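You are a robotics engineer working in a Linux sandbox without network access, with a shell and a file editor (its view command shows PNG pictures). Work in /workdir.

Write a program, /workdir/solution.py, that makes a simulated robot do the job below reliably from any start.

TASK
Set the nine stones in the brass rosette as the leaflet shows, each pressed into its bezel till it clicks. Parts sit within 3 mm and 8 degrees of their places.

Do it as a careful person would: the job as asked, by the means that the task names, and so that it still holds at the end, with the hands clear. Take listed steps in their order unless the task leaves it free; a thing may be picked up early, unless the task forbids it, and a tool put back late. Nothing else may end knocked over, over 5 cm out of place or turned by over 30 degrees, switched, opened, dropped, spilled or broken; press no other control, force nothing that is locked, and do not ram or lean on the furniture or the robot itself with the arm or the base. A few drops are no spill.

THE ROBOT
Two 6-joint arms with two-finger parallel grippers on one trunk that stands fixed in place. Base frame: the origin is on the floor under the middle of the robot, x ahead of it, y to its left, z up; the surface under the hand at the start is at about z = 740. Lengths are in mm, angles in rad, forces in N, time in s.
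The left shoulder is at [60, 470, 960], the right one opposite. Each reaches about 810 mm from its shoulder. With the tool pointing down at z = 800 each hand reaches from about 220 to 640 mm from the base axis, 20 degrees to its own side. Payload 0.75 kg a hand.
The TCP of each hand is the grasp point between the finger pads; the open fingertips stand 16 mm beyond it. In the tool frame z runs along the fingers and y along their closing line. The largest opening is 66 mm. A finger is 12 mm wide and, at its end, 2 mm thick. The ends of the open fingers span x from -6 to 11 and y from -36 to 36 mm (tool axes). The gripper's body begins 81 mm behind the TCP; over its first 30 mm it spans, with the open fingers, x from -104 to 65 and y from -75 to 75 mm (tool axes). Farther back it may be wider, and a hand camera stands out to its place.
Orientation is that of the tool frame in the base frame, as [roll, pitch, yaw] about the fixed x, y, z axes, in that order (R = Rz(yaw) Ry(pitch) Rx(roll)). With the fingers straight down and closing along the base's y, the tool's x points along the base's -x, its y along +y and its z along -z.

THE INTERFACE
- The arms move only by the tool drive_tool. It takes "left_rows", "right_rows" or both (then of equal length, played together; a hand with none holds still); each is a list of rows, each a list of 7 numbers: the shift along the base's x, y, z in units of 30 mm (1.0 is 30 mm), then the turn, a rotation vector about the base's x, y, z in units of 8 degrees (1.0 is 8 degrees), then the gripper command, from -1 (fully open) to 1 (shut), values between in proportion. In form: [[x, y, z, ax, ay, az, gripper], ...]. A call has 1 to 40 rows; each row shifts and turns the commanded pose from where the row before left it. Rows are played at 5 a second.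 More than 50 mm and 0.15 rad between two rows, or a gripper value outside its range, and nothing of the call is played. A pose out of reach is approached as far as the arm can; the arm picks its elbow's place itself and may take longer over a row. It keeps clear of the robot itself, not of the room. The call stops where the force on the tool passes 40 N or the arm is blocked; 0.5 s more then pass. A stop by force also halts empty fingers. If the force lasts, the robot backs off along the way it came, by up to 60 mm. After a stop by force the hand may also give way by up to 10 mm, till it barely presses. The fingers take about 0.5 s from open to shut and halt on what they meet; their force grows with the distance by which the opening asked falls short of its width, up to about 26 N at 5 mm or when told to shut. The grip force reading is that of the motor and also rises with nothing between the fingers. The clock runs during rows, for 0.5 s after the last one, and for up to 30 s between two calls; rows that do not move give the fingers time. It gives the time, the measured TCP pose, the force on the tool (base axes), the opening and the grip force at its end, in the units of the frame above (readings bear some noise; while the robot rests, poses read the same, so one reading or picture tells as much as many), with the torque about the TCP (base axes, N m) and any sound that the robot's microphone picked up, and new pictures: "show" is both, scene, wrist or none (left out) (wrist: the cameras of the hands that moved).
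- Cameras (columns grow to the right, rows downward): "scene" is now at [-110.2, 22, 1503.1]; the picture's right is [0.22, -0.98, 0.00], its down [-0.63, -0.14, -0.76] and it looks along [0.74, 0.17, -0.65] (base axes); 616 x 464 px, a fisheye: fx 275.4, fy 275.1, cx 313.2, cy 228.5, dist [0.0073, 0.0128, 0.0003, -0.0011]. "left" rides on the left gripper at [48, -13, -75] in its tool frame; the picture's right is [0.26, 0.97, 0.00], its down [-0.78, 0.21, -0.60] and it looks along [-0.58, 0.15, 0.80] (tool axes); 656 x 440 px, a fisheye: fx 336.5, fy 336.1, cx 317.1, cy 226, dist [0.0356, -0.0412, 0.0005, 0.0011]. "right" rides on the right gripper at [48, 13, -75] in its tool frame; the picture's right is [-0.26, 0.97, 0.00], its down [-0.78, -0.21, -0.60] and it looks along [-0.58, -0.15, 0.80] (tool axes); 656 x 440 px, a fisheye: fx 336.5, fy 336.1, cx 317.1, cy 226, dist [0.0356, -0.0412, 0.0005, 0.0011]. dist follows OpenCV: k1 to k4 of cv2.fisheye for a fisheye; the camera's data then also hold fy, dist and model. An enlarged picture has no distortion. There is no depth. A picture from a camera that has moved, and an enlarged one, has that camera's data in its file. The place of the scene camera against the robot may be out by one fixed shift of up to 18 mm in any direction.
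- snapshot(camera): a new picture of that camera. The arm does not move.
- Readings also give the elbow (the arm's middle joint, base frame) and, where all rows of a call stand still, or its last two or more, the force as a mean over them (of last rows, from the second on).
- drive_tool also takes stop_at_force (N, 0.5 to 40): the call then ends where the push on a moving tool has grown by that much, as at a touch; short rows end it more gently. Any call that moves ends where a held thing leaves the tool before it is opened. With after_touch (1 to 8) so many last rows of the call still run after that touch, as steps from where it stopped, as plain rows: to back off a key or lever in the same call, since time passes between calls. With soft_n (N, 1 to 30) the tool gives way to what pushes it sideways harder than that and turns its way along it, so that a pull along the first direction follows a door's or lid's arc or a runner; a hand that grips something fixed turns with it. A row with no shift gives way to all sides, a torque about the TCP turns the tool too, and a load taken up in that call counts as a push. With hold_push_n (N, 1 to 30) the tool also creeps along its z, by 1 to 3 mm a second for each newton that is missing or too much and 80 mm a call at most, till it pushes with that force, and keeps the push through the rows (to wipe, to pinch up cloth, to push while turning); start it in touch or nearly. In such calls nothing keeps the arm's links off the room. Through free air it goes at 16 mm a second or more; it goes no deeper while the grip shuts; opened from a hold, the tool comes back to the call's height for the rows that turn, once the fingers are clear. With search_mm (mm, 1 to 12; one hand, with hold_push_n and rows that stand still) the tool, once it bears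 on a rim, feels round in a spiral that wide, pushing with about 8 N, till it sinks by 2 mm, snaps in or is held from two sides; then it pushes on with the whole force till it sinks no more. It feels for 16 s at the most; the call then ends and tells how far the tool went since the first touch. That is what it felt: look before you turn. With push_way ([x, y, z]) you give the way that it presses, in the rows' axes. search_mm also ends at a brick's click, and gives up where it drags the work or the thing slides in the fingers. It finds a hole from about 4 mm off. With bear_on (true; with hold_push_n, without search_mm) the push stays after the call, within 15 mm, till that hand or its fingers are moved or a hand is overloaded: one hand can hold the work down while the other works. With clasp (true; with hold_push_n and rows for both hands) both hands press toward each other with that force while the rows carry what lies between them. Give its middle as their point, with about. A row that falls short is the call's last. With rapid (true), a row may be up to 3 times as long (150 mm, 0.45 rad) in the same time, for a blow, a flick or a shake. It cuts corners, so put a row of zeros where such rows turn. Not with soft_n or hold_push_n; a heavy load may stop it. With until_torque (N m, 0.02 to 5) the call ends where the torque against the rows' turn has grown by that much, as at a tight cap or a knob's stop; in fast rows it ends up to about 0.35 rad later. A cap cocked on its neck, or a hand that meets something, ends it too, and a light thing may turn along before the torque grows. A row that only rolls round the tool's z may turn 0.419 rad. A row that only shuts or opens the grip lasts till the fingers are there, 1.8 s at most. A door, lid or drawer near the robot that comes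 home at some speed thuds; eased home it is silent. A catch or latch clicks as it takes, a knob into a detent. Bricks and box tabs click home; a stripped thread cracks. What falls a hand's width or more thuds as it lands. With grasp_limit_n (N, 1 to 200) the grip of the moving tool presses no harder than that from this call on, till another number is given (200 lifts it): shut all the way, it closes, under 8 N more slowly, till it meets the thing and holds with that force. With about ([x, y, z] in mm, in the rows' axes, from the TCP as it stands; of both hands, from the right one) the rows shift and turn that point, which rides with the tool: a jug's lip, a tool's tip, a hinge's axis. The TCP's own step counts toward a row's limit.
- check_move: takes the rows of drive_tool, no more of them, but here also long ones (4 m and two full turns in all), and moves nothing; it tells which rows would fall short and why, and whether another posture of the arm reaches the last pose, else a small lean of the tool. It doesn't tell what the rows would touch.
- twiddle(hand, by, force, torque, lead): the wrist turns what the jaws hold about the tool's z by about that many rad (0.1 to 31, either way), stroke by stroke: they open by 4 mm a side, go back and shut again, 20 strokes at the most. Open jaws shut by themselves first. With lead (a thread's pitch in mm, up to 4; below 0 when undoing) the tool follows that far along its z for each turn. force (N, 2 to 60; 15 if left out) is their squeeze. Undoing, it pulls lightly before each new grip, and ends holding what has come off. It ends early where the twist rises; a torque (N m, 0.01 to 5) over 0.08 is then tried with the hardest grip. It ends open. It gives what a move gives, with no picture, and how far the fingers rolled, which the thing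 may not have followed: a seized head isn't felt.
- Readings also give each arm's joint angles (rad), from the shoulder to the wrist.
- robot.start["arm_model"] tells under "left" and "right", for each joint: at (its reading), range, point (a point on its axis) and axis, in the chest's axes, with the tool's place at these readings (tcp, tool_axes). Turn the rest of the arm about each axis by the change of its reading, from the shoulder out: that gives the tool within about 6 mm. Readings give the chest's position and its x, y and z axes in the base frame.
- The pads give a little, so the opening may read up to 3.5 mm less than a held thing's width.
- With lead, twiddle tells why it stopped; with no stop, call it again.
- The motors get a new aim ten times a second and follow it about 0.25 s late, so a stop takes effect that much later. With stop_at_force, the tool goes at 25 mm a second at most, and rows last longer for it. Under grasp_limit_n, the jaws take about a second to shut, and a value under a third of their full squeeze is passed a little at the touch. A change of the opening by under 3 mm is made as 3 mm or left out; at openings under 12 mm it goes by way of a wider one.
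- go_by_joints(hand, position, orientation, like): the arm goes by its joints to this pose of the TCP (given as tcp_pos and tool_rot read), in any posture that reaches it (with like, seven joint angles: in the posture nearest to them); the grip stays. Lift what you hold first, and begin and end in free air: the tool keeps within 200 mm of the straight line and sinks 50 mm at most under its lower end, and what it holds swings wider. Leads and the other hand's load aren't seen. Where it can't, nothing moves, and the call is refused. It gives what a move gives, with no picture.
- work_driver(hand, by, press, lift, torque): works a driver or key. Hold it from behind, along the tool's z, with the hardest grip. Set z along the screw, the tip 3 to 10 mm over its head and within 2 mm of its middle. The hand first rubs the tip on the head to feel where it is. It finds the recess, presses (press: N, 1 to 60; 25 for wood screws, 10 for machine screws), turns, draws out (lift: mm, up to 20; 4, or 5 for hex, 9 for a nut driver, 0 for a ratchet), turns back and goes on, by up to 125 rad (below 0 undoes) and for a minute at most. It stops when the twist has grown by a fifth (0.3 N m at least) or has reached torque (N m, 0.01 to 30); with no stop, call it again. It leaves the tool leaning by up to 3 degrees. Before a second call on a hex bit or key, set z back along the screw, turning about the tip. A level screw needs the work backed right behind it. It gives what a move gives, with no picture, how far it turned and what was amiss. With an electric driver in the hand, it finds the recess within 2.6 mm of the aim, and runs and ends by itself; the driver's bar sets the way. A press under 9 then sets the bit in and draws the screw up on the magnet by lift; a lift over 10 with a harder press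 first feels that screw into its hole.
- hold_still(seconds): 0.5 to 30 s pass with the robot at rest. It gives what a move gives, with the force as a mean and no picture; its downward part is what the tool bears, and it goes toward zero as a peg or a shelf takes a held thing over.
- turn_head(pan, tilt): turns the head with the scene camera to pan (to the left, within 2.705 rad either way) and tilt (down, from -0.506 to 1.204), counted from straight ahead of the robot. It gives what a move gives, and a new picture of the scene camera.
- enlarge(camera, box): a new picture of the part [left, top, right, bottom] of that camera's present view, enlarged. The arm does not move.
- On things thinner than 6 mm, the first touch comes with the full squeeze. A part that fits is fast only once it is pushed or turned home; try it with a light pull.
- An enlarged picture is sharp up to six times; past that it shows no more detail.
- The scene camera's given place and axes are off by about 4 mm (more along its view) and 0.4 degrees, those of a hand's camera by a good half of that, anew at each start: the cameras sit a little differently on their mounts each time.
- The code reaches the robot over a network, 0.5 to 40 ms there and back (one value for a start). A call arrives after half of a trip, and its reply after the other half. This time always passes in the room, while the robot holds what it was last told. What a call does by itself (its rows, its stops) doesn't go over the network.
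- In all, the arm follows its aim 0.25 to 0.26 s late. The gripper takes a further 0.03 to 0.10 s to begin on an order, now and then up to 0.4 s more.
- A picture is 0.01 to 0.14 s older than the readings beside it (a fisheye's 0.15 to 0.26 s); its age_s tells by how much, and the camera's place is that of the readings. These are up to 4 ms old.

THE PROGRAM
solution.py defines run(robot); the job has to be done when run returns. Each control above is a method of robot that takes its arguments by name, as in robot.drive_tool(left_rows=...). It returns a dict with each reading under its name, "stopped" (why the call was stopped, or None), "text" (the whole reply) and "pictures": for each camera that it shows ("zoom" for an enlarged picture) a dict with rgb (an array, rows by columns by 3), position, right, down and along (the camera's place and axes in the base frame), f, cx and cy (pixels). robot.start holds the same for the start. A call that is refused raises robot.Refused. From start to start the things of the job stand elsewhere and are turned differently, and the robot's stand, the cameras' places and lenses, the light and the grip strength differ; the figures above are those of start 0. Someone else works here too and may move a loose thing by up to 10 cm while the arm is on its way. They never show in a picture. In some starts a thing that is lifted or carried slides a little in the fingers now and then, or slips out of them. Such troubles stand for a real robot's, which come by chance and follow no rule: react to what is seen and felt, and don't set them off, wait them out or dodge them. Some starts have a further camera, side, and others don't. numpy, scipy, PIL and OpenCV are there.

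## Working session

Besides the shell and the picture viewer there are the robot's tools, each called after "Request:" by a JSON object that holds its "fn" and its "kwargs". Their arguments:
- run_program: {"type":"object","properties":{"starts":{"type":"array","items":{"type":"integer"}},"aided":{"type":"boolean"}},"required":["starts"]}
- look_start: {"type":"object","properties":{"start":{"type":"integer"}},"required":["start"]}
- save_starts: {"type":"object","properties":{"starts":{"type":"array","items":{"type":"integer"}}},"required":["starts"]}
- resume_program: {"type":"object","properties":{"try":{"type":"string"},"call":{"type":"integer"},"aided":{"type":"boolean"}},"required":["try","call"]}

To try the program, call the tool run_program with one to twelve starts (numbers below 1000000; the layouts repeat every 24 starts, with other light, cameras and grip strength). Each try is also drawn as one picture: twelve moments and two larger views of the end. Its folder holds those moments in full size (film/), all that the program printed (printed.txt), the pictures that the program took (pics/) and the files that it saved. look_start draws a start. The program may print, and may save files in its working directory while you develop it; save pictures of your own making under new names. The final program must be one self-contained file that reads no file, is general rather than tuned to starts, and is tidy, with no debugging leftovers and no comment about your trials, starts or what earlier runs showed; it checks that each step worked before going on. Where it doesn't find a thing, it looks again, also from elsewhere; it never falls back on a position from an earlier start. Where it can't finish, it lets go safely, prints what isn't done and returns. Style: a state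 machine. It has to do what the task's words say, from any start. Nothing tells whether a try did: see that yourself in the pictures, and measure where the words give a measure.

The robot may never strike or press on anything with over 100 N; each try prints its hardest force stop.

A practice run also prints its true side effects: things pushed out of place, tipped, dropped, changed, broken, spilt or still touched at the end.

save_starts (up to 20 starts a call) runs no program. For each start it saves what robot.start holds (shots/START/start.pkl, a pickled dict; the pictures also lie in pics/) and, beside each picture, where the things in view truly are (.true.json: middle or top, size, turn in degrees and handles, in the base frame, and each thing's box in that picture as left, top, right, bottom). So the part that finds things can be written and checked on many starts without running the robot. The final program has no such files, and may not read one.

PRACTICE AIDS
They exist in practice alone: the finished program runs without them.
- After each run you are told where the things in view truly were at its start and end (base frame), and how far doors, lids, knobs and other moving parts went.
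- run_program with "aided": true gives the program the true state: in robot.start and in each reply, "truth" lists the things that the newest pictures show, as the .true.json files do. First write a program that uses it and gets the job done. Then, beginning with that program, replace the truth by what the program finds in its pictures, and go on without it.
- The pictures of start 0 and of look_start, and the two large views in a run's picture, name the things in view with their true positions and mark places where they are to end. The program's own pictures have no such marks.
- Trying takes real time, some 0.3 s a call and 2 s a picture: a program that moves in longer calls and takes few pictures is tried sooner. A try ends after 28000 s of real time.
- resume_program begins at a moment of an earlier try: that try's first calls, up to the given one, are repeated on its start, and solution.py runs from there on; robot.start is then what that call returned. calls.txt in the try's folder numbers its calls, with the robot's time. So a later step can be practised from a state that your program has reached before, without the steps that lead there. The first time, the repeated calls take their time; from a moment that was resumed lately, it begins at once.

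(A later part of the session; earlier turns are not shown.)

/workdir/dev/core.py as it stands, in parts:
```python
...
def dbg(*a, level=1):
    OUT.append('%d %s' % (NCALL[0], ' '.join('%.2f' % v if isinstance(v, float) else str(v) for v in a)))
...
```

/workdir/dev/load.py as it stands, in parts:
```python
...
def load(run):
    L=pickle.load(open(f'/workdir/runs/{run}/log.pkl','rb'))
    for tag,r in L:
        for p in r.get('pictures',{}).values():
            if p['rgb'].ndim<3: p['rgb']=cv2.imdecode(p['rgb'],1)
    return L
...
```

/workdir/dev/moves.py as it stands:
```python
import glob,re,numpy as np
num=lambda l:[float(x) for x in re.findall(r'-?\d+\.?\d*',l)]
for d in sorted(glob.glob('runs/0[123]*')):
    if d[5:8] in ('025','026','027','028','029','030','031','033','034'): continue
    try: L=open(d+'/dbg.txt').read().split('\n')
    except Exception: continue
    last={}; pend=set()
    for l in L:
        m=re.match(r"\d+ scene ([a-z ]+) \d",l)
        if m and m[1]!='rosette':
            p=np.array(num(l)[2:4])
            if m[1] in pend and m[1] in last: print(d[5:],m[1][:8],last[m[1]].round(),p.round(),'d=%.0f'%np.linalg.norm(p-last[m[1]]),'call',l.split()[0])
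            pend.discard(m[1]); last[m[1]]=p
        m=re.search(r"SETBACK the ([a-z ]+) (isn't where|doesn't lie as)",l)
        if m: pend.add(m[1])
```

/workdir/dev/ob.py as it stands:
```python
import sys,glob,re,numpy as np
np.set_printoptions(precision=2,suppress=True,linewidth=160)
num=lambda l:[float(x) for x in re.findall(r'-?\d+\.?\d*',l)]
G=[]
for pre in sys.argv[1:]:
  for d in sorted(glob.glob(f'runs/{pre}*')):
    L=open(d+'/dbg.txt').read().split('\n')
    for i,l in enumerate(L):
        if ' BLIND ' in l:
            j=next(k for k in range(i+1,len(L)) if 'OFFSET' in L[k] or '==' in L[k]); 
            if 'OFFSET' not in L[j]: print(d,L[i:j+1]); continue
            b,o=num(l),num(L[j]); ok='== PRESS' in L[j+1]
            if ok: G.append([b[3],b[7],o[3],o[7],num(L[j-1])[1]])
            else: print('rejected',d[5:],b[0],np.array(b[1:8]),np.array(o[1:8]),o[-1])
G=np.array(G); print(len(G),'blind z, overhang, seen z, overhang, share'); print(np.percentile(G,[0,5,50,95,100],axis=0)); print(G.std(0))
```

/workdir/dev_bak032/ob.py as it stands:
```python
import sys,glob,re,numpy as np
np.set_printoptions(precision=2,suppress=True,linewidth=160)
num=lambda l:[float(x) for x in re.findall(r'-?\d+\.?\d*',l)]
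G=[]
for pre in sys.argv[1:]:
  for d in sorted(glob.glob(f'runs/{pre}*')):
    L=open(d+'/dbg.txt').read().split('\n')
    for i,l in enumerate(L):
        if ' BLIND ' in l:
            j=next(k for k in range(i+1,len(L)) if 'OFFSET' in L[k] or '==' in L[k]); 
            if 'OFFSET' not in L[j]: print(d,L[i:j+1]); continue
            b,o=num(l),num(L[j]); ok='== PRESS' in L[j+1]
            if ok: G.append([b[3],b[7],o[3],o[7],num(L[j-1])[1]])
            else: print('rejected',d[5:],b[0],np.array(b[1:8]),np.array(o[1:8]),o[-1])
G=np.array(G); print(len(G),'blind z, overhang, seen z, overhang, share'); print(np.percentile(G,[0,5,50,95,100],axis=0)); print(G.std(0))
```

Request:
{"fn": "run_program", "kwargs": {"starts": [63,64,65,72,73,74,75,76,77,78,79,80]}}

```text
start 63: the program ran to its end; ended at 919 s after 881 calls; force stops 0; side effects: none; picture: runs/040_start63/film.png
truly, at the start (base frame, mm): turquoise drop stone middle [372.0, -204.0, 748.0], turned -36.0 degrees; carnelian square stone middle [620.0, -367.0, 749.0], turned -52.0 degrees; lapis oval stone middle [523.0, -415.0, 749.0], turned 109.0 degrees; citrine triangle stone middle [441.0, 188.0, 749.0], turned 115.0 degrees; jade oblong stone middle [543.0, 195.0, 749.0], turned 129.0 degrees; rose quartz marquise stone middle [573.0, -215.0, 749.0], turned 131.0 degrees; onyx hexagon stone middle [482.0, 101.0, 749.0], turned -16.0 degrees; amethyst trapeze stone middle [444.0, -276.0, 748.0], turned 173.0 degrees; glass eye cabochon middle [600.0, 281.0, 749.0], turned 117.0 degrees; brass rosette middle [520.0, -60.0, 745.0], turned -90.0 degrees
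truly, at the end (base frame, mm): turquoise drop stone middle [578.0, -58.0, 754.0], turned -90.0 degrees; carnelian square stone middle [557.0, -105.0, 754.0], turned 0.0 degrees; lapis oval stone middle [510.0, -125.0, 754.0], turned -89.0 degrees; citrine triangle stone middle [462.0, -105.0, 754.0], turned 30.0 degrees; jade oblong stone middle [444.0, -59.0, 754.0], turned 90.0 degrees; rose quartz marquise stone middle [463.0, -12.0, 754.0], turned 90.0 degrees; onyx hexagon stone middle [510.0, 7.0, 754.0], turned -30.0 degrees; amethyst trapeze stone middle [558.0, -10.0, 754.0], turned -90.0 degrees; glass eye cabochon middle [510.0, -59.0, 754.0], turned 60.0 degrees
Setback: the onyx hexagon isn't where it was
All nine stones have clicked in.
The rosette lies 1 mm from where it lay at first.

start 64: the program ran to its end; ended at 841 s after 814 calls; force stops 0; side effects: none; picture: runs/040_start64/film.png
truly, at the start (base frame, mm): turquoise drop stone middle [358.0, 7.0, 748.0], turned -37.0 degrees; carnelian square stone middle [494.0, -324.0, 749.0], turned -146.0 degrees; lapis oval stone middle [570.0, -193.0, 749.0], turned -153.0 degrees; citrine triangle stone middle [542.0, 214.0, 749.0], turned 10.0 degrees; jade oblong stone middle [522.0, 87.0, 749.0], turned 80.0 degrees; rose quartz marquise stone middle [667.0, -262.0, 749.0], turned -176.0 degrees; onyx hexagon stone middle [371.0, -52.0, 749.0], turned 137.0 degrees; amethyst trapeze stone middle [619.0, -349.0, 748.0], turned -122.0 degrees; glass eye cabochon middle [486.0, 158.0, 749.0], turned 153.0 degrees; brass rosette middle [520.0, -60.0, 745.0], turned -90.0 degrees
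truly, at the end (base frame, mm): turquoise drop stone middle [579.0, -61.0, 754.0], turned -90.0 degrees; carnelian square stone middle [558.0, -107.0, 754.0], turned -90.0 degrees; lapis oval stone middle [511.0, -127.0, 754.0], turned -90.0 degrees; citrine triangle stone middle [463.0, -107.0, 754.0], turned 30.0 degrees; jade oblong stone middle [445.0, -61.0, 754.0], turned 91.0 degrees; rose quartz marquise stone middle [464.0, -14.0, 754.0], turned -90.0 degrees; onyx hexagon stone middle [511.0, 5.0, 754.0], turned 150.0 degrees; amethyst trapeze stone middle [559.0, -13.0, 754.0], turned -90.0 degrees; glass eye cabochon middle [511.0, -61.0, 754.0], turned 113.0 degrees
All nine stones have clicked in.
The rosette lies 1 mm from where it lay at first.

start 65: the program ran to its end; ended at 952 s after 901 calls; force stops 0; side effects: none; picture: runs/040_start65/film.png
truly, at the start (base frame, mm): turquoise drop stone middle [439.0, 233.0, 748.0], turned -154.0 degrees; carnelian square stone middle [576.0, -234.0, 749.0], turned 141.0 degrees; citrine triangle stone middle [411.0, 167.0, 749.0], turned 89.0 degrees; jade oblong stone middle [529.0, 247.0, 749.0], turned -34.0 degrees; rose quartz marquise stone middle [587.0, 147.0, 749.0], turned 80.0 degrees; onyx hexagon stone middle [357.0, 295.0, 749.0], turned 8.0 degrees; amethyst trapeze stone middle [522.0, -177.0, 748.0], turned 72.0 degrees; glass eye cabochon middle [332.0, 24.0, 749.0], turned -120.0 degrees; brass rosette middle [520.0, -10.0, 745.0], turned -90.0 degrees; citrine shade middle [455.0, -1060.0, 776.0], turned -90.0 degrees
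truly, at the end (base frame, mm): turquoise drop stone middle [578.0, -10.0, 754.0], turned -90.0 degrees; carnelian square stone middle [557.0, -56.0, 754.0], turned -180.0 degrees; lapis oval stone middle [510.0, -76.0, 754.0], turned -90.0 degrees; citrine triangle stone middle [462.0, -56.0, 754.0], turned 30.0 degrees; jade oblong stone middle [444.0, -10.0, 754.0], turned -89.0 degrees; rose quartz marquise stone middle [463.0, 37.0, 754.0], turned 90.0 degrees; onyx hexagon stone middle [510.0, 56.0, 754.0], turned -30.0 degrees; amethyst trapeze stone middle [558.0, 38.0, 754.0], turned -90.0 degrees; glass eye cabochon middle [510.0, -10.0, 754.0], turned -133.0 degrees
All nine stones have clicked in.
The rosette lies 1 mm from where it lay at first.

start 72: the program ran to its end; ended at 997 s after 897 calls; force stops 0; side effects: none; picture: runs/040_start72/film.png
truly, at the start (base frame, mm): turquoise drop stone middle [378.0, -89.0, 748.0], turned -37.0 degrees; carnelian square stone middle [335.0, 108.0, 749.0], turned 18.0 degrees; lapis oval stone middle [510.0, -261.0, 749.0], turned 2.0 degrees; citrine triangle stone middle [434.0, 354.0, 749.0], turned 7.0 degrees; jade oblong stone middle [462.0, 174.0, 749.0], turned -63.0 degrees; rose quartz marquise stone middle [460.0, -131.0, 749.0], turned 110.0 degrees; onyx hexagon stone middle [635.0, 203.0, 749.0], turned 42.0 degrees; amethyst trapeze stone middle [642.0, -170.0, 748.0], turned 26.0 degrees; glass eye cabochon middle [470.0, 259.0, 749.0], turned 70.0 degrees; brass rosette middle [520.0, 40.0, 745.0], turned -90.0 degrees
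truly, at the end (base frame, mm): turquoise drop stone middle [579.0, 40.0, 754.0], turned -90.0 degrees; carnelian square stone middle [558.0, -6.0, 754.0], turned 90.0 degrees; lapis oval stone middle [511.0, -26.0, 754.0], turned 91.0 degrees; citrine triangle stone middle [463.0, -6.0, 754.0], turned 31.0 degrees; jade oblong stone middle [445.0, 41.0, 754.0], turned 90.0 degrees; rose quartz marquise stone middle [465.0, 87.0, 754.0], turned -89.0 degrees; onyx hexagon stone middle [511.0, 106.0, 754.0], turned 30.0 degrees; amethyst trapeze stone middle [559.0, 89.0, 754.0], turned -89.0 degrees; glass eye cabochon middle [511.0, 40.0, 754.0], turned 59.0 degrees
All nine stones have clicked in.
The rosette lies 1 mm from where it lay at first.

start 73: the program ran to its end; ended at 1031 s after 974 calls; force stops 0; side effects: none; picture: runs/040_start73/film.png
truly, at the start (base frame, mm): turquoise drop stone middle [397.0, 319.0, 748.0], turned 64.0 degrees; carnelian square stone middle [532.0, -102.0, 749.0], turned -113.0 degrees; lapis oval stone middle [351.0, 8.0, 749.0], turned 49.0 degrees; citrine triangle stone middle [362.0, 167.0, 749.0], turned 100.0 degrees; jade oblong stone middle [334.0, -86.0, 749.0], turned 90.0 degrees; rose quartz marquise stone middle [533.0, -166.0, 749.0], turned -145.0 degrees; onyx hexagon stone middle [531.0, 209.0, 749.0], turned -18.0 degrees; amethyst trapeze stone middle [630.0, -190.0, 748.0], turned -9.0 degrees; glass eye cabochon middle [675.0, 151.0, 749.0], turned 0.0 degrees; brass rosette middle [520.0, 40.0, 745.0], turned -90.0 degrees
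truly, at the end (base frame, mm): turquoise drop stone middle [579.0, 41.0, 754.0], turned -91.0 degrees; carnelian square stone middle [557.0, -6.0, 754.0], turned -1.0 degrees; lapis oval stone middle [510.0, -25.0, 754.0], turned 88.0 degrees; citrine triangle stone middle [464.0, -7.0, 754.0], turned 149.0 degrees; jade oblong stone middle [445.0, 42.0, 754.0], turned 89.0 degrees; rose quartz marquise stone middle [464.0, 89.0, 754.0], turned -90.0 degrees; onyx hexagon stone middle [511.0, 107.0, 754.0], turned -32.0 degrees; amethyst trapeze stone middle [559.0, 89.0, 754.0], turned -91.0 degrees; glass eye cabochon middle [511.0, 41.0, 754.0], turned 19.0 degrees
Setback: the rosette doesn't follow the hand
All nine stones have clicked in.
The rosette lies 1 mm from where it lay at first.

start 74: the program ran to its end; ended at 1006 s after 929 calls; force stops 0; side effects: none; picture: runs/040_start74/film.png
truly, at the start (base frame, mm): turquoise drop stone middle [589.0, 211.0, 748.0], turned 29.0 degrees; carnelian square stone middle [549.0, -218.0, 749.0], turned 141.0 degrees; lapis oval stone middle [314.0, -258.0, 749.0], turned 38.0 degrees; citrine triangle stone middle [633.0, 153.0, 749.0], turned -21.0 degrees; jade oblong stone middle [541.0, 151.0, 749.0], turned -148.0 degrees; rose quartz marquise stone middle [667.0, -198.0, 749.0], turned 30.0 degrees; onyx hexagon stone middle [439.0, 164.0, 749.0], turned -144.0 degrees; amethyst trapeze stone middle [488.0, -336.0, 748.0], turned -78.0 degrees; glass eye cabochon middle [551.0, 93.0, 749.0], turned 127.0 degrees; brass rosette middle [520.0, -60.0, 745.0], turned -90.0 degrees
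truly, at the end (base frame, mm): turquoise drop stone middle [578.0, -61.0, 754.0], turned -89.0 degrees; carnelian square stone middle [557.0, -108.0, 754.0], turned -179.0 degrees; lapis oval stone middle [510.0, -127.0, 754.0], turned 90.0 degrees; citrine triangle stone middle [465.0, -107.0, 754.0], turned -90.0 degrees; jade oblong stone middle [444.0, -61.0, 754.0], turned 90.0 degrees; rose quartz marquise stone middle [463.0, -15.0, 754.0], turned 90.0 degrees; onyx hexagon stone middle [510.0, 5.0, 754.0], turned -150.0 degrees; amethyst trapeze stone middle [558.0, -13.0, 754.0], turned -90.0 degrees; glass eye cabochon middle [510.0, -61.0, 754.0], turned 100.0 degrees
Setback: the amethyst trapeze has slid in the fingers
All nine stones have clicked in.
The rosette lies 1 mm from where it lay at first.

start 75: the program ran to its end; ended at 1103 s after 1038 calls; force stops 0; side effects: none; picture: runs/040_start75/film.png
truly, at the start (base frame, mm): turquoise drop stone middle [534.0, 260.0, 748.0], turned -17.0 degrees; carnelian square stone middle [418.0, -112.0, 749.0], turned 8.0 degrees; lapis oval stone middle [416.0, -9.0, 749.0], turned -83.0 degrees; citrine triangle stone middle [540.0, 120.0, 749.0], turned 0.0 degrees; jade oblong stone middle [454.0, 207.0, 749.0], turned 7.0 degrees; rose quartz marquise stone middle [602.0, -194.0, 749.0], turned 33.0 degrees; onyx hexagon stone middle [459.0, 155.0, 749.0], turned 8.0 degrees; amethyst trapeze stone middle [491.0, -188.0, 748.0], turned 157.0 degrees; glass eye cabochon middle [361.0, 61.0, 749.0], turned 176.0 degrees; brass rosette middle [570.0, -10.0, 745.0], turned -90.0 degrees
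truly, at the end (base frame, mm): turquoise drop stone middle [628.0, -9.0, 754.0], turned -90.0 degrees; carnelian square stone middle [607.0, -56.0, 754.0], turned 0.0 degrees; lapis oval stone middle [560.0, -75.0, 754.0], turned -89.0 degrees; citrine triangle stone middle [515.0, -55.0, 754.0], turned -90.0 degrees; jade oblong stone middle [494.0, -10.0, 754.0], turned 91.0 degrees; rose quartz marquise stone middle [513.0, 37.0, 754.0], turned 90.0 degrees; onyx hexagon stone middle [560.0, 57.0, 754.0], turned -29.0 degrees; amethyst trapeze stone middle [608.0, 39.0, 754.0], turned -90.0 degrees; glass eye cabochon middle [560.0, -9.0, 754.0], turned 150.0 degrees
Setback: the turquoise drop isn't where it was
All nine stones have clicked in.
The rosette lies 1 mm from where it lay at first.

start 76: the program ran to its end; ended at 1024 s after 952 calls; force stops 0; side effects: none; picture: runs/040_start76/film.png
truly, at the start (base frame, mm): turquoise drop stone middle [326.0, 115.0, 748.0], turned 81.0 degrees; carnelian square stone middle [645.0, -229.0, 749.0], turned 37.0 degrees; lapis oval stone middle [554.0, -242.0, 749.0], turned 164.0 degrees; citrine triangle stone middle [462.0, 329.0, 749.0], turned 70.0 degrees; jade oblong stone middle [561.0, 138.0, 749.0], turned -165.0 degrees; rose quartz marquise stone middle [318.0, -222.0, 749.0], turned -76.0 degrees; onyx hexagon stone middle [505.0, 146.0, 749.0], turned 176.0 degrees; amethyst trapeze stone middle [365.0, -169.0, 748.0], turned -116.0 degrees; glass eye cabochon middle [389.0, 51.0, 749.0], turned -131.0 degrees; brass rosette middle [570.0, -10.0, 745.0], turned -90.0 degrees
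truly, at the end (base frame, mm): turquoise drop stone middle [628.0, -11.0, 754.0], turned -90.0 degrees; carnelian square stone middle [606.0, -57.0, 754.0], turned -180.0 degrees; lapis oval stone middle [559.0, -77.0, 754.0], turned -90.0 degrees; citrine triangle stone middle [511.0, -57.0, 754.0], turned 31.0 degrees; jade oblong stone middle [493.0, -11.0, 754.0], turned -89.0 degrees; rose quartz marquise stone middle [513.0, 36.0, 754.0], turned -89.0 degrees; onyx hexagon stone middle [559.0, 55.0, 754.0], turned -150.0 degrees; amethyst trapeze stone middle [607.0, 37.0, 754.0], turned -90.0 degrees; glass eye cabochon middle [559.0, -11.0, 754.0], turned -154.0 degrees
Setback: the turquoise drop doesn't lie as it seemed to
Setback: the onyx hexagon isn't where it was
All nine stones have clicked in.
The rosette lies 1 mm from where it lay at first.

start 77: the program ran to its end; ended at 893 s after 834 calls; force stops 0; side effects: none; picture: runs/040_start77/film.png
truly, at the start (base frame, mm): turquoise drop stone middle [392.0, 311.0, 748.0], turned 118.0 degrees; carnelian square stone middle [555.0, -127.0, 749.0], turned 23.0 degrees; lapis oval stone middle [570.0, -236.0, 749.0], turned 38.0 degrees; citrine triangle stone middle [352.0, 159.0, 749.0], turned 29.0 degrees; jade oblong stone middle [486.0, 327.0, 749.0], turned 149.0 degrees; rose quartz marquise stone middle [321.0, -125.0, 749.0], turned 164.0 degrees; onyx hexagon stone middle [439.0, 188.0, 749.0], turned -72.0 degrees; amethyst trapeze stone middle [629.0, -109.0, 748.0], turned 6.0 degrees; glass eye cabochon middle [340.0, 64.0, 749.0], turned -85.0 degrees; brass rosette middle [520.0, 40.0, 745.0], turned -90.0 degrees
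truly, at the end (base frame, mm): turquoise drop stone middle [578.0, 39.0, 754.0], turned -88.0 degrees; carnelian square stone middle [557.0, -7.0, 754.0], turned 0.0 degrees; lapis oval stone middle [510.0, -27.0, 754.0], turned 90.0 degrees; citrine triangle stone middle [462.0, -8.0, 754.0], turned 30.0 degrees; jade oblong stone middle [444.0, 38.0, 754.0], turned 91.0 degrees; rose quartz marquise stone middle [463.0, 85.0, 754.0], turned -90.0 degrees; onyx hexagon stone middle [509.0, 105.0, 754.0], turned -30.0 degrees; amethyst trapeze stone middle [557.0, 87.0, 754.0], turned -89.0 degrees; glass eye cabochon middle [510.0, 39.0, 754.0], turned -75.0 degrees
Setback: the turquoise drop doesn't lie as it seemed to
All nine stones have clicked in.
The rosette lies 1 mm from where it lay at first.

start 78: the program ran to its end; ended at 990 s after 913 calls; force stops 0; side effects: none; picture: runs/040_start78/film.png
truly, at the start (base frame, mm): turquoise drop stone middle [575.0, 224.0, 748.0], turned 142.0 degrees; carnelian square stone middle [231.0, -226.0, 749.0], turned -109.0 degrees; lapis oval stone middle [320.0, -159.0, 749.0], turned -98.0 degrees; citrine triangle stone middle [611.0, 70.0, 749.0], turned 116.0 degrees; jade oblong stone middle [544.0, 108.0, 749.0], turned 114.0 degrees; rose quartz marquise stone middle [596.0, -385.0, 749.0], turned -156.0 degrees; onyx hexagon stone middle [478.0, 94.0, 749.0], turned 43.0 degrees; amethyst trapeze stone middle [388.0, -308.0, 748.0], turned 20.0 degrees; glass eye cabochon middle [368.0, 176.0, 749.0], turned 132.0 degrees; brass rosette middle [520.0, -110.0, 745.0], turned -90.0 degrees
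truly, at the end (base frame, mm): turquoise drop stone middle [579.0, -111.0, 754.0], turned -92.0 degrees; carnelian square stone middle [558.0, -158.0, 754.0], turned 179.0 degrees; lapis oval stone middle [511.0, -177.0, 754.0], turned -89.0 degrees; citrine triangle stone middle [465.0, -159.0, 754.0], turned 149.0 degrees; jade oblong stone middle [445.0, -110.0, 754.0], turned 90.0 degrees; rose quartz marquise stone middle [465.0, -64.0, 754.0], turned -90.0 degrees; onyx hexagon stone middle [512.0, -45.0, 754.0], turned 30.0 degrees; amethyst trapeze stone middle [560.0, -63.0, 754.0], turned -90.0 degrees; glass eye cabochon middle [511.0, -111.0, 754.0], turned 100.0 degrees
Setback: the glass eye isn't where it was
Setback: the citrine triangle isn't where it was
All nine stones have clicked in.
The rosette lies 1 mm from where it lay at first.

start 79: the program ran to its end; ended at 1022 s after 941 calls; force stops 0; side effects: none; picture: runs/040_start79/film.png
truly, at the start (base frame, mm): turquoise drop stone middle [350.0, 355.0, 748.0], turned -2.0 degrees; carnelian square stone middle [605.0, -103.0, 749.0], turned 1.0 degrees; lapis oval stone middle [491.0, -229.0, 749.0], turned -159.0 degrees; citrine triangle stone middle [469.0, 274.0, 749.0], turned -45.0 degrees; jade oblong stone middle [347.0, 14.0, 749.0], turned 13.0 degrees; rose quartz marquise stone middle [456.0, 169.0, 749.0], turned 68.0 degrees; onyx hexagon stone middle [619.0, 183.0, 749.0], turned 97.0 degrees; glass eye cabochon middle [602.0, 238.0, 749.0], turned -89.0 degrees; brass rosette middle [520.0, 40.0, 745.0], turned -90.0 degrees
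truly, at the end (base frame, mm): turquoise drop stone middle [580.0, 41.0, 754.0], turned -90.0 degrees; carnelian square stone middle [558.0, -6.0, 754.0], turned 90.0 degrees; lapis oval stone middle [511.0, -25.0, 754.0], turned 90.0 degrees; citrine triangle stone middle [466.0, -5.0, 754.0], turned -90.0 degrees; jade oblong stone middle [445.0, 40.0, 754.0], turned -90.0 degrees; rose quartz marquise stone middle [464.0, 87.0, 754.0], turned -90.0 degrees; onyx hexagon stone middle [511.0, 107.0, 754.0], turned 150.0 degrees; amethyst trapeze stone middle [559.0, 89.0, 754.0], turned -90.0 degrees; glass eye cabochon middle [511.0, 41.0, 754.0], turned 93.0 degrees
Setback: the lapis oval isn't where it was
All nine stones have clicked in.
The rosette lies 1 mm from where it lay at first.

start 80: the program ran to its end; ended at 1135 s after 1070 calls; force stops 0; side effects: none; picture: runs/040_start80/film.png
truly, at the start (base frame, mm): turquoise drop stone middle [496.0, -246.0, 748.0], turned -87.0 degrees; carnelian square stone middle [435.0, -248.0, 749.0], turned 142.0 degrees; lapis oval stone middle [330.0, -29.0, 749.0], turned 141.0 degrees; citrine triangle stone middle [486.0, 103.0, 749.0], turned -116.0 degrees; jade oblong stone middle [381.0, 130.0, 749.0], turned -120.0 degrees; rose quartz marquise stone middle [499.0, -344.0, 749.0], turned -143.0 degrees; onyx hexagon stone middle [588.0, 91.0, 749.0], turned 56.0 degrees; amethyst trapeze stone middle [616.0, -427.0, 748.0], turned 97.0 degrees; glass eye cabochon middle [377.0, -180.0, 749.0], turned -91.0 degrees; brass rosette middle [520.0, -110.0, 745.0], turned -90.0 degrees
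truly, at the end (base frame, mm): turquoise drop stone middle [580.0, -111.0, 754.0], turned -90.0 degrees; carnelian square stone middle [559.0, -157.0, 754.0], turned -178.0 degrees; lapis oval stone middle [512.0, -177.0, 754.0], turned 88.0 degrees; citrine triangle stone middle [467.0, -156.0, 754.0], turned -89.0 degrees; jade oblong stone middle [446.0, -111.0, 754.0], turned -90.0 degrees; rose quartz marquise stone middle [465.0, -64.0, 754.0], turned 90.0 degrees; onyx hexagon stone middle [512.0, -45.0, 754.0], turned 150.0 degrees; amethyst trapeze stone middle [560.0, -63.0, 754.0], turned -90.0 degrees; glass eye cabochon middle [512.0, -111.0, 754.0], turned -116.0 degrees
Setback: the onyx hexagon has slid in the fingers
Setback: the onyx hexagon isn't where it was
Setback: the rose quartz marquise has slid in the fingers
Setback: the rosette doesn't follow the hand
All nine stones have clicked in.
The rosette lies 2 mm from where it lay at first.
```

```bash
cd /workdir && python3 dev/stats.py 040 | tail -16 | cut -c1-150; python3 dev/ob.py 040 | tail -8 | cut -c1-200; grep -h " deck " runs/040*/dbg.txt | tr '\n' ';'; echo; for r in 73 80; do n=$(grep -n "SETBACK the rosette" runs/040_start$r/dbg.txt | cut -d: -f1); sed -n "$((n-8)),$((n+6))p" runs/040_start$r/dbg.txt | cut -c1-150; echo; done
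```

```text
scene rosette   n=51 [0.97 0.97 0.97 0.98 0.99 0.99 0.99] 040_start65:28 040_start80:633
scene stone     n=213 [0.33 0.38 0.72 0.88 1.   1.   1.  ] 040_start80:6 040_start80:9
fingers         n=24 [0.69 0.71 0.79 0.97 1.   1.   1.  ] 040_start76:17 040_start78:16
rosette         n=619 [0.49 0.61 0.66 0.81 0.96 0.97 0.98] 040_start63:574 040_start75:989
stone           n=378 [0.   0.09 0.72 0.86 1.   1.   1.  ] 040_start63:375 040_start80:539
grip miss       n=240 [0.03 0.05 0.16 0.51 1.32 1.7  2.56] 040_start63:297 040_start65:440
grip dz         n=240 [-0.86 -0.68 -0.38  0.12  1.42  2.6   3.29] 040_start73:847 040_start65:440
width-          n=184 [-3.82 -1.73 -1.61 -1.32 -1.1  -1.08 -1.  ] 040_start79:679 040_start74:594
first           n=184 [0.53 0.58 0.61 0.82 0.96 0.98 0.98] 040_start79:680 040_start78:87
down dz         n=76 [-2.78 -2.47 -1.72  0.36  1.96  2.93  2.95] 040_start80:562 040_start75:876
follow          n=231 [0.33 0.82 0.85 0.94 0.98 0.98 0.98] 040_start73:854 040_start80:911
held            n=342 [0.55 0.57 0.64 0.8  0.96 0.98 0.99] 040_start73:247 040_start76:162
offsets/insert  n=108 [2.   2.   2.   2.   3.   3.93 4.  ] 040_start63:171 040_start79:550
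touch           n=108 [-2.29 -1.96 -1.66 -1.07 -0.37 -0.2  -0.12] 040_start74:154 040_start75:723
press Fz        n=264 [11.76 12.24 12.76 17.3  23.49 28.97 30.15] 040_start78:750 040_start65:157
click force     n=108 [12.   12.   12.   12.   20.25 22.   22.  ] 040_start63:341 040_start79:155
108 blind z, overhang, seen z, overhang, share
[[-1.99  0.1  -1.85  0.09  0.49]
 [ 0.02  0.18  0.15  0.22  0.64]
 [ 1.1   0.56  1.19  0.64  0.76]
 [ 2.07  1.04  1.93  0.98  0.84]
 [ 2.95  1.28  2.53  1.29  0.91]]
[0.65 0.27 0.6  0.24 0.06]
5 deck 170.00 -6.75;5 deck 182.00 4.96;5 deck 170.00 -6.85;5 deck 170.00 -7.38;5 deck 187.00 9.76;5 deck 175.00 -4.01;5 deck 182.00 55.20;5 deck 164.00 36.53;5 deck 170.00 -7.41;5 deck 191.00 13.60;5 deck 182.00 4.35;5 deck 171.00 -6.38;
847 at grip [ 0.03 -0.5  -0.86] [0.3 0.5 2.3]
848 gripped 43.20 [-4.94  5.83  3.88]
849 slid [ 7.11 -2.48  6.23] [-10.24  10.02   2.87] 43.20 ease 5.91 crept 0.00 z 746.04
850 follow 0.91 233 [-1.    0.91  0.05  0.   -0.   -0.16] [509.91  54.7 ] -0.15
851 slid [9.97 0.74 7.1 ] [-11.03   9.39   1.32] 43.20 ease 1.72 crept 1.35 z 746.89
852 follow 0.91 227 [-0.19  3.19  0.02  0.   -0.   -0.16] [515.73  50.59] -0.31
853 slid [ 2.38  0.78 -9.51] [-18.78  18.25  -4.73] 43.20 ease 0.79 crept 4.26 z 764.30
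854 follow 0.33 77 [10.53  4.14  0.01  0.   -0.    1.57] [537.5   54.27] 1.27
854 SETBACK the rosette doesn't follow the hand
854 == RECOVER citrine triangle
858 == SURVEY citrine triangle
860 scene rosette 0.97 [526.73  50.97 740.06   0.    -0.     0.68]
860 == DECIDE citrine triangle
860 == SLIDE citrine triangle
860 slide left lean 14.00 [526.73  50.97] [519.76  50.18]

911 follow 0.98 260 [ 0.18 -0.67  0.01  0.   -0.    0.16] [ 513.18 -122.74] -1.44
912 slid [-12.55  18.5    0.32] [-2.3  -6.23  2.14] 43.30 ease 0.28 crept 0.69 z 745.03
913 follow 0.97 256 [ 0.16 -0.03  0.03 -0.   -0.   -0.43] [ 508.84 -119.84] -1.87
914 slid [-13.96  20.     1.53] [-4.59 -8.81  1.62] 43.30 ease 1.28 crept 0.79 z 745.11
915 follow 0.97 256 [-0.69 -0.39  0.05 -0.   -0.    0.49] [ 504.85 -113.3 ] -1.39
916 slid [-15.08  22.22   2.51] [ 1.68 -4.57  3.08] 43.30 ease 0.97 crept 1.14 z 745.10
917 follow 0.97 257 [-0.03 -0.07  0.05 -0.   -0.    0.02] [ 504.83 -113.06] -1.36
918 slid [-16.17  24.44   4.36] [ 2.53 -4.05  3.83] 43.30 ease 1.85 crept 1.21 z 745.10
918 SETBACK the rosette doesn't follow the hand
918 == RECOVER citrine triangle
922 == SURVEY citrine triangle
924 scene rosette 0.98 [ 502.46 -109.32  740.02   -0.     -0.     -1.17]
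924 == DECIDE citrine triangle
924 == SLIDE citrine triangle
924 slide right lean 0.00 [ 502.46 -109.32] [ 503.62 -110.49]
```

```bash
cd /workdir && python3 dev/moves.py | grep "^040"; for r in 040_start76 040_start77 035_start62; do n=$(grep -n "SETBACK.*lie as" runs/$r/dbg.txt | cut -d: -f1); sed -n "$((n-4)),$((n+9))p" runs/$r/dbg.txt | grep -v "==" | cut -c1-120; echo; done
```

```text
325 take right risk 0.04 width 21.81 q [ 1.04  0.95  1.06 -0.    1.13 -1.88]
327   fallen [0.96]
327   stone 0.96 180 [ 0.41  1.7   0.71 -0.02  0.02 16.26] 0
327 SETBACK the turquoise drop doesn't lie as it seemed to
332   fallen [0.9]
332 scene rose quartz marquise 0.90 [ 306.29 -223.96  739.99   -0.06   -0.06  -31.02]
332 take right risk 0.04 width 21.81 q [ 1.04  0.95  1.06 -0.    1.13 -1.64]
334   fallen [1.   0.5  0.44]
334   stone 1.00 188 [-0.2  -0.3   0.31  0.05 -0.01 -0.23] 0

219 take left risk 0.04 width 21.81 q [ 0.45  0.47  2.03 -0.02  0.65 -2.78]
221   fallen [1.]
221   stone 1.00 186 [ 0.51  0.51  1.75 -0.02 -0.   15.98] 0
221 SETBACK the turquoise drop doesn't lie as it seemed to
225 take left risk 0.04 width 21.81 q [ 0.46  0.47  2.02 -0.02  0.66 -1.97]
227   fallen [0.95 0.47 0.51]
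227   stone 0.95 178 [ 0.05  0.14  1.3  -0.07  0.    0.48] 0
227 learn left before [ 0.05  0.14  0.2  -0.07  0.    0.48] after [ 0.04  0.11  0.16 -0.07  0.01  0.48]
229   stone 0.98 183 [-0.24  0.    1.23 -0.04  0.02  0.05] 0

657 take right risk 0.04 width 20.16 q [ 0.53  0.45  2.07 -0.05  0.59 -0.32]
659   fallen [0.87]
659   stone 0.87 279 [  -1.52   -1.81    1.95   -0.1     0.04 -108.41] 0
659 SETBACK the amethyst trapeze doesn't lie as it seemed to
663 take right risk 0.06 width 27.70 q [ 0.53  0.46  2.06 -0.05  0.6  -0.36]
665   fallen [0.87 0.49 0.48 0.49 0.46]
665   stone 0.87 277 [-0.31 -0.15  2.06 -0.08 -0.05  0.13] 0
665 learn right before [-0.31 -0.15  0.96 -0.08 -0.05  0.13] after [-0.32 -0.17  0.83 -0.09 -0.05  0.13]
667   stone 0.87 250 [-1.22  0.08  1.46 -0.08  0.02 -0.08] 0
```

```bash
cd /workdir && awk '$1>=880 && $1<=912' runs/040_start80/dbg.txt | grep -v creep | cut -c1-140 | tail -22; echo; awk '$1>=919' runs/040_start80/dbg.txt | grep "slid\|scene ros\|follow" | cut -c1-120 | head -50; awk '$1>=830 && $1<=847' runs/040_start73/dbg.txt | grep "slide "
```

```text
881 at grip [0.7  0.82 0.52] [-2.7 -2.4  2.2]
882 gripped 43.30 [0.6  0.81 4.17]
883 slid [ 9.48 -4.62  4.3 ] [-10.19  -6.62  -0.82] 43.30 ease 4.62 crept 0.00 z 745.23
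884 follow 0.97 258 [-0.79 -0.23  0.04 -0.   -0.    0.26] [ 490.91 -106.13] -0.31
885 slid [10.19 -7.03  4.22] [-10.3   -5.17  -1.64] 43.30 ease 0.00 crept 0.82 z 745.31
886 follow 0.98 259 [ 0.06 -0.02  0.01 -0.   -0.    0.17] [ 501.7  -107.67] -0.14
887 slid [11.82 -9.47  4.12] [-2.45  2.03 -4.42] 43.30 ease 0.00 crept 0.77 z 745.41
888 follow 0.98 258 [-0.04  0.02  0.01 -0.   -0.    0.01] [ 501.75 -107.74] -0.13
889 slid [2.33 2.26 4.01] [ -4.2   -2.45 -10.06] 43.30 ease 0.00 crept 0.80 z 745.52
890 follow 0.97 266 [ 0.24 -0.25  0.02 -0.   -0.   -1.47] [ 513.17 -122.2 ] -1.60
893 == SURVEY citrine triangle
896 == DECIDE citrine triangle
896 == SLIDE citrine triangle
896 slide right lean 0.00 [ 513.17 -122.2 ] [ 503.62 -110.49]
898   rosette 0.95 237 [ 0.16 -0.05 -0.19  0.13  0.1   0.14]
898 learn right before [ 0.16 -0.05 -0.19  0.13  0.1   0.14] after [ 0.14 -0.05 -0.17  0.11  0.08  0.12]
908 at grip [-0.8  -0.31  0.12] [2.1 1.6 6.8]
909 gripped 43.30 [4.13 3.37 9.39]
910 slid [-8.45 10.4  -0.26] [8.29 3.56 0.47] 43.30 ease 0.00 crept 0.00 z 745.33
911 follow 0.98 260 [ 0.18 -0.67  0.01  0.   -0.    0.16] [ 513.18 -122.74] -1.44
912 slid [-12.55  18.5    0.32] [-2.3  -6.23  2.14] 43.30 ease 0.28 crept 0.69 z 745.03

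924 scene rosette 0.98 [ 502.46 -109.32  740.02   -0.     -0.     -1.17]
924 slide right lean 0.00 [ 502.46 -109.32] [ 503.62 -110.49]
937 slid [ 1.46 -0.64  0.37] [-4.85 -3.05 -0.07] 43.30 ease 0.58 crept 0.00 z 745.03
938 follow 0.97 263 [ 0.36 -0.02  0.02 -0.   -0.    0.13] [ 502.41 -109.76] -1.04
939 slid [ 2.55 -1.3   0.37] [-4.73 -3.09 -0.72] 43.30 ease 0.00 crept 0.36 z 745.03
940 follow 0.97 263 [-0.01 -0.01  0.02 -0.   -0.    0.01] [ 502.4  -109.77] -1.03
941 slid [ 3.67 -1.94  0.35] [-7.27 -3.79 -0.37] 43.30 ease 0.00 crept 0.35 z 745.05
942 follow 0.97 254 [ 0.04  0.01  0.02 -0.   -0.   -0.  ] [ 502.41 -109.78] -1.03
943 slid [ 4.71 -2.54  0.31] [-8.14 -4.61  0.77] 43.30 ease 0.00 crept 0.39 z 745.09
944 follow 0.97 254 [-0.02  0.01  0.02  0.   -0.    0.05] [ 502.45 -109.8 ] -0.98
945 slid [ 5.69 -3.17  0.87] [-9.48 -5.33  1.78] 43.30 ease 0.46 crept 0.38 z 745.00
946 follow 0.97 256 [ 0.02 -0.02  0.02 -0.   -0.    0.03] [ 502.53 -109.81] -0.95
947 slid [ 6.38 -3.69  1.84] [-3.56 -0.56  3.04] 43.30 ease 1.07 crept 0.40 z 745.09
948 follow 0.97 253 [-0.11  0.06  0.01 -0.   -0.    0.21] [ 502.72 -109.85] -0.74
949 slid [ 5.01 -0.44  3.23] [-2.37 -1.33 -8.9 ] 43.30 ease 1.82 crept 0.29 z 745.52
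950 follow 0.97 261 [-0.12 -0.31  0.06 -0.   -0.    1.66] [ 504.78 -113.98] 0.92
956 slide right lean 0.00 [ 504.78 -113.98] [ 503.62 -110.49]
970 slid [-0.08  3.78  1.63] [-4.85 -4.04 -3.71] 43.30 ease 2.08 crept 0.00 z 745.22
971 follow 0.97 262 [ 0.28  0.61  0.05 -0.   -0.   -0.35] [ 504.09 -114.  ] 0.57
972 slid [-0.5   6.84  1.63] [-3.62 -4.28 -2.6 ] 43.30 ease 0.00 crept 0.67 z 745.22
973 follow 0.97 257 [-0.03 -0.05  0.05 -0.   -0.   -0.04] [ 504.06 -113.96] 0.53
974 slid [-2.02  8.24  1.88] [-8.63 -8.1  -1.41] 43.30 ease 0.00 crept 0.61 z 744.97
975 follow 0.97 256 [-0.25  0.04  0.04 -0.   -0.   -1.21] [ 504.93 -112.2 ] -0.68
976 slid [-3.2   9.67  1.88] [-2.78 -4.64 -0.76] 43.30 ease 0.00 crept 0.58 z 744.97
977 follow 0.97 255 [ 0.01 -0.08  0.04 -0.   -0.   -0.03] [ 504.94 -112.17] -0.72
978 slid [-4.4  11.17  1.88] [-6.93 -7.86 -1.5 ] 43.30 ease 0.00 crept 0.50 z 744.97
979 follow 0.97 257 [-0.01  0.02  0.05 -0.   -0.    0.  ] [ 504.93 -112.15] -0.71
980 slid [-5.58 12.67  1.88] [-4.04 -6.47  0.01] 43.30 ease 0.00 crept 0.52 z 744.97
981 follow 0.97 255 [ 0.    0.01  0.05 -0.   -0.    0.  ] [ 504.94 -112.14] -0.71
982 slid [-6.77 14.05  1.88] [-2.94 -6.44 -0.31] 43.30 ease 0.01 crept 0.53 z 744.97
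983 follow 0.97 255 [-0.   -0.1   0.05 -0.   -0.   -0.  ] [ 504.93 -112.14] -0.71
984 slid [-7.98 15.31  1.9 ] [-1.88 -5.77  0.61] 43.30 ease 0.00 crept 0.43 z 744.95
985 follow 0.97 254 [-0.05 -0.06  0.05 -0.   -0.   -0.05] [ 504.92 -111.98] -0.76
986 slid [3.68 1.   1.66] [-2.56 -1.88 -9.99] 43.30 ease 0.37 crept 0.37 z 745.57
987 follow 0.97 254 [ 0.27  0.61  0.04 -0.   -0.    1.3 ] [492.36 -95.72] 0.53
993 slide right lean 0.00 [492.36 -95.72] [ 503.62 -110.49]
1006 slid [  9.99 -12.99  -0.18] [ 5.75  9.11 -0.02] 43.30 ease 0.00 crept 0.00 z 745.21
1007 follow 0.97 251 [-0.61 -0.38  0.03 -0.   -0.   -0.  ] [491.9  -96.41] 0.53
1008 slid [ 14.65 -18.37  -0.08] [-6.81  0.01  3.54] 43.30 ease 0.00 crept 0.72 z 745.11
1009 follow 0.97 258 [-0.09  0.21  0.04 -0.   -0.    0.53] [ 497.7 -103.5] 1.06
1010 slid [0.98 2.9  1.22] [ -5.8   -4.47 -10.34] 43.30 ease 2.12 crept 0.72 z 745.93
1011 follow 0.97 258 [ 0.57 -0.57  0.04 -0.   -0.   -2.34] [ 517.28 -131.62] -1.28
1017 slide right lean 0.00 [ 517.28 -131.62] [ 503.62 -110.49]
1031 slid [-11.92  18.28   0.16] [-3.01 -7.48  4.88] 43.30 ease 0.38 crept 0.00 z 745.11
1032 follow 0.97 263 [-0.05 -0.3   0.01  0.   -0.   -0.14] [ 516.85 -131.18] -1.42
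1033 slid [-12.64  19.23   2.88] [-3.67 -9.24  0.49] 43.30 ease 2.93 crept 0.30 z 745.31
1034 follow 0.98 265 [ 1.6  -2.84  0.05 -0.   -0.   -1.17] [ 507.2  -116.38] -2.59
1035 slid [-10.57  16.04   3.29] [-3.27 -7.45  1.41] 43.30 ease 0.29 crept 3.49 z 745.19
1036 follow 0.98 256 [-1.94  2.73  0.02 -0.   -0.    1.33] [ 500.1  -105.07] -1.26
1042 slide right lean 0.00 [ 500.1  -105.07] [ 503.62 -110.49]
834 slide left lean 8.00 [502.27  61.41] [519.76  50.18]
```

```bash
cd /workdir && cat > dev/sl.py <<'EOF'
import sys,glob,re,numpy as np
num=lambda l:[float(x) for x in re.findall(r'-?\d+\.?\d*',l)]
for pre in sys.argv[1:]:
  for d in sorted(glob.glob(f'runs/{pre}*')):
    S=[]
    for l in open(d+'/dbg.txt'):
        w=l.split()
        if w[1]=='slide': n=num(l); S.append([n[1],np.hypot(n[4]-n[2],n[5]-n[3]),0,0,0,0])
        if w[1]=='slid': n=num(l); s=S[-1]; s[2]=max(s[2],n[-1]-745); s[3]=max(s[3],np.linalg.norm(n[4:7])); s[4]=max(s[4],np.hypot(*n[1:3])); s[5]+=1
    print(d[5:],' | '.join('L%.0f d%.0f z%.0f F%.0f m%.0f n%d'%tuple(s) for s in S))
EOF
python3 dev/sl.py 032 035 040
```

```text
032_start36 L8 d125 z2 F13 m14 n6 | L8 d128 z1 F12 m10 n3 | L8 d46 z1 F14 m26 n7 | L14 d2 z2 F14 m11 n10
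032_start37 L0 d111 z1 F14 m22 n4 | L0 d109 z1 F10 m16 n3 | L0 d33 z2 F15 m15 n3 | L0 d18 z1 F10 m16 n2 | L0 d12 z1 F14 m15 n7
032_start38 L8 d131 z1 F12 m8 n6 | L8 d133 z0 F11 m8 n3 | L8 d50 z1 F13 m26 n8 | L8 d11 z0 F13 m26 n8 | L8 d2 z3 F14 m5 n3
032_start39 L8 d127 z1 F10 m4 n3 | L0 d41 z0 F10 m6 n3 | L8 d127 z1 F10 m8 n2 | L8 d76 z1 F14 m8 n4
035_start40 L8 d116 z1 F12 m8 n6 | L8 d118 z1 F11 m11 n3 | L8 d37 z1 F13 m19 n4 | L8 d3 z1 F14 m22 n10
035_start41 L20 d162 z3 F12 m3 n3 | L0 d75 z1 F11 m3 n4 | L20 d162 z2 F9 m5 n2 | L20 d110 z3 F11 m6 n3 | L20 d25 z2 F12 m6 n4
035_start57 L8 d148 z2 F12 m11 n6 | L8 d151 z1 F9 m18 n2 | L8 d107 z1 F10 m19 n3 | L8 d33 z1 F12 m20 n3
035_start58 L14 d136 z2 F11 m8 n5 | L14 d135 z2 F10 m10 n3 | L14 d53 z2 F12 m13 n3 | L14 d2 z2 F11 m6 n4
035_start59 L14 d134 z2 F11 m12 n5 | L14 d134 z2 F10 m14 n3 | L14 d54 z2 F13 m19 n4
035_start60 L8 d114 z2 F14 m13 n5 | L8 d114 z1 F11 m12 n2 | L8 d66 z1 F14 m17 n5 | L14 d2 z2 F14 m3 n3
035_start61 L0 d114 z0 F12 m15 n5 | L0 d116 z1 F11 m14 n3 | L0 d38 z1 F12 m17 n3 | L0 d2 z1 F14 m12 n10 | L0 d12 z1 F13 m23 n8 | L0 d6 z1 F10 m19 n5 | L0 d5 z1 F13 m18 n9
035_start62 L8 d111 z2 F12 m11 n3 | L0 d28 z1 F10 m10 n3 | L8 d114 z1 F12 m12 n3 | L8 d34 z1 F13 m9 n4
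040_start63 L8 d111 z2 F12 m5 n5 | L8 d112 z1 F11 m8 n2 | L8 d62 z1 F14 m7 n2 | L8 d11 z1 F13 m6 n3
040_start64 L8 d146 z1 F12 m8 n6 | L8 d148 z1 F10 m14 n3 | L8 d69 z1 F13 m15 n6
040_start65 L20 d149 z3 F11 m3 n4 | L0 d30 z1 F10 m6 n5 | L20 d151 z2 F10 m8 n3 | L20 d68 z3 F13 m8 n3 | L20 d3 z2 F13 m5 n3
040_start72 L14 d132 z2 F12 m6 n5 | L14 d133 z2 F10 m6 n3 | L14 d50 z1 F13 m5 n2 | L14 d5 z2 F13 m7 n6
040_start73 L8 d131 z1 F12 m6 n6 | L8 d132 z1 F13 m10 n4 | L8 d21 z19 F27 m10 n3 | L14 d7 z2 F14 m25 n7 | L8 d2 z2 F16 m4 n3 | L8 d2 z5 F19 m7 n6 | L8 d5 z13 F25 m6 n3
040_start74 L8 d108 z2 F12 m4 n5 | L8 d109 z1 F10 m8 n2 | L8 d57 z1 F14 m10 n4 | L8 d2 z1 F15 m5 n5
040_start75 L25 d199 z3 F12 m6 n3 | L0 d114 z1 F12 m8 n6 | L25 d201 z3 F9 m11 n2 | L25 d156 z3 F9 m10 n2 | L30 d108 z3 F11 m17 n2 | L30 d64 z3 F13 m13 n4
040_start76 L30 d177 z4 F11 m3 n6 | L25 d178 z3 F11 m6 n3 | L30 d95 z3 F11 m6 n2 | L30 d44 z3 F13 m8 n4
040_start77 L14 d163 z2 F11 m16 n6 | L14 d163 z2 F9 m16 n4 | L14 d55 z2 F13 m21 n4
040_start78 L0 d101 z1 F12 m7 n5 | L0 d103 z0 F11 m12 n3 | L0 d23 z0 F13 m13 n7
040_start79 L14 d125 z2 F12 m2 n5 | L14 d125 z2 F10 m6 n2 | L14 d74 z2 F13 m6 n2 | L14 d22 z2 F14 m12 n7
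040_start80 L0 d99 z0 F12 m15 n5 | L0 d101 z1 F10 m16 n3 | L0 d24 z1 F12 m15 n4 | L0 d15 z0 F10 m29 n5 | L0 d2 z1 F11 m7 n7 | L0 d4 z1 F12 m17 n9 | L0 d19 z1 F13 m23 n3 | L0 d25 z0 F10 m23 n3 | L0 d6 z0 F13 m13 n5
```

```bash
cd /workdir && python3 - <<'EOF'
import pickle,numpy as np
np.set_printoptions(precision=1,suppress=True,linewidth=200)
for r,a,b in (('80',969,987),('73',848,854)):
    L=pickle.load(open(f'runs/040_start{r}/log.pkl','rb'))
    for t in L['trace']:
        if a<=t['call']<=b:
            rep=L['log'][t['call']][2]; s=t['side']
            print(t['call'],'aim',(t['aim']*1000).round(),'aim-q',(t['aim']-t['q'])*1000,'F',t['force'],'M',np.array(rep[s+'_moment'])*10)
    print()
EOF
awk '$1>=969 && $1<=987' runs/040_start80/dbg.txt | grep TEXT | head
```

```text
969 aim [ 675. 1040.  851.   14. 1198.  102.] aim-q [ 2.1 -8.8 -2.2  3.7 -2.9 -4.8] F [2.1 2.  4.5] M [-3.7 -3.2 -0.5]
970 aim [ 681. 1037.  837.   14. 1204.  124.] aim-q [  7.2 -10.  -16.5   4.5  -2.6   8.7] F [-4.8 -4.  -3.7] M [ 0.4 -2.2  0.9]
972 aim [ 685. 1046.  820.   14. 1212.  140.] aim-q [ 11.8  -1.8 -33.2   4.5   5.9  23.4] F [-3.6 -4.3 -2.6] M [-0.1  1.4  1.6]
974 aim [ 690. 1055.  802.   14. 1221.  155.] aim-q [ 15.7  -8.5 -20.5   3.7  -4.7  15.2] F [-8.6 -8.1 -1.4] M [-0.1 -0.2  1.5]
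976 aim [ 693. 1055.  801.   14. 1221.  155.] aim-q [ 18.9  -8.5 -20.4   3.7  -5.   13. ] F [-2.8 -4.6 -0.8] M [0.6 2.  1.4]
978 aim [ 697. 1055.  801.   14. 1221.  155.] aim-q [ 22.2  -8.5 -20.9   3.7  -5.   13. ] F [-6.9 -7.9 -1.5] M [ 1.  -0.5  1.4]
980 aim [ 700. 1055.  801.   14. 1221.  155.] aim-q [ 25.5  -8.5 -21.3   3.7  -5.   13. ] F [-4.  -6.5  0. ] M [1.2 1.5 1.7]
982 aim [ 703. 1055.  800.   14. 1221.  155.] aim-q [ 28.7  -8.9 -21.1   3.7  -5.3  12.9] F [-2.9 -6.4 -0.3] M [1.5 1.4 1.3]
984 aim [ 706. 1056.  800.   14. 1221.  155.] aim-q [ 31.6  -6.6 -24.5   4.   -1.9  12.4] F [-1.9 -5.8  0.6] M [2.  2.4 1.4]
986 aim [ 710. 1029.  800.   14. 1221.  155.] aim-q [  0.1 -34.3 -20.5   2.1  -6.5  -0.5] F [ -2.6  -1.9 -10. ] M [-0.9 -0.3  0.4]

848 aim [ 790. 1019.  884.  -21. 1012.  241.] aim-q [ -1.1  -9.7  -5.1  -1.  -11.2   2.8] F [-4.9  5.8  3.9] M [-1.8 -0.3 -0.2]
849 aim [ 783. 1113.  674.  -19. 1138.  233.] aim-q [ -7.2  -4.7 -35.    1.7   0.4  -5.6] F [-10.2  10.    2.9] M [ 0.8 -0.7  0.7]
851 aim [ 778. 1182.  529.  -18. 1213.  233.] aim-q [-13.5  -5.  -36.9   0.4   1.7   4.7] F [-11.    9.4   1.3] M [ 1.  -1.5  0.2]
853 aim [ 774. 1210.  470.  -18. 1245.  233.] aim-q [ -5.4  26.1 -45.5   2.3   6.4   1.4] F [-18.8  18.2  -4.7] M [ 0.6  0.1 -0.3]
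```

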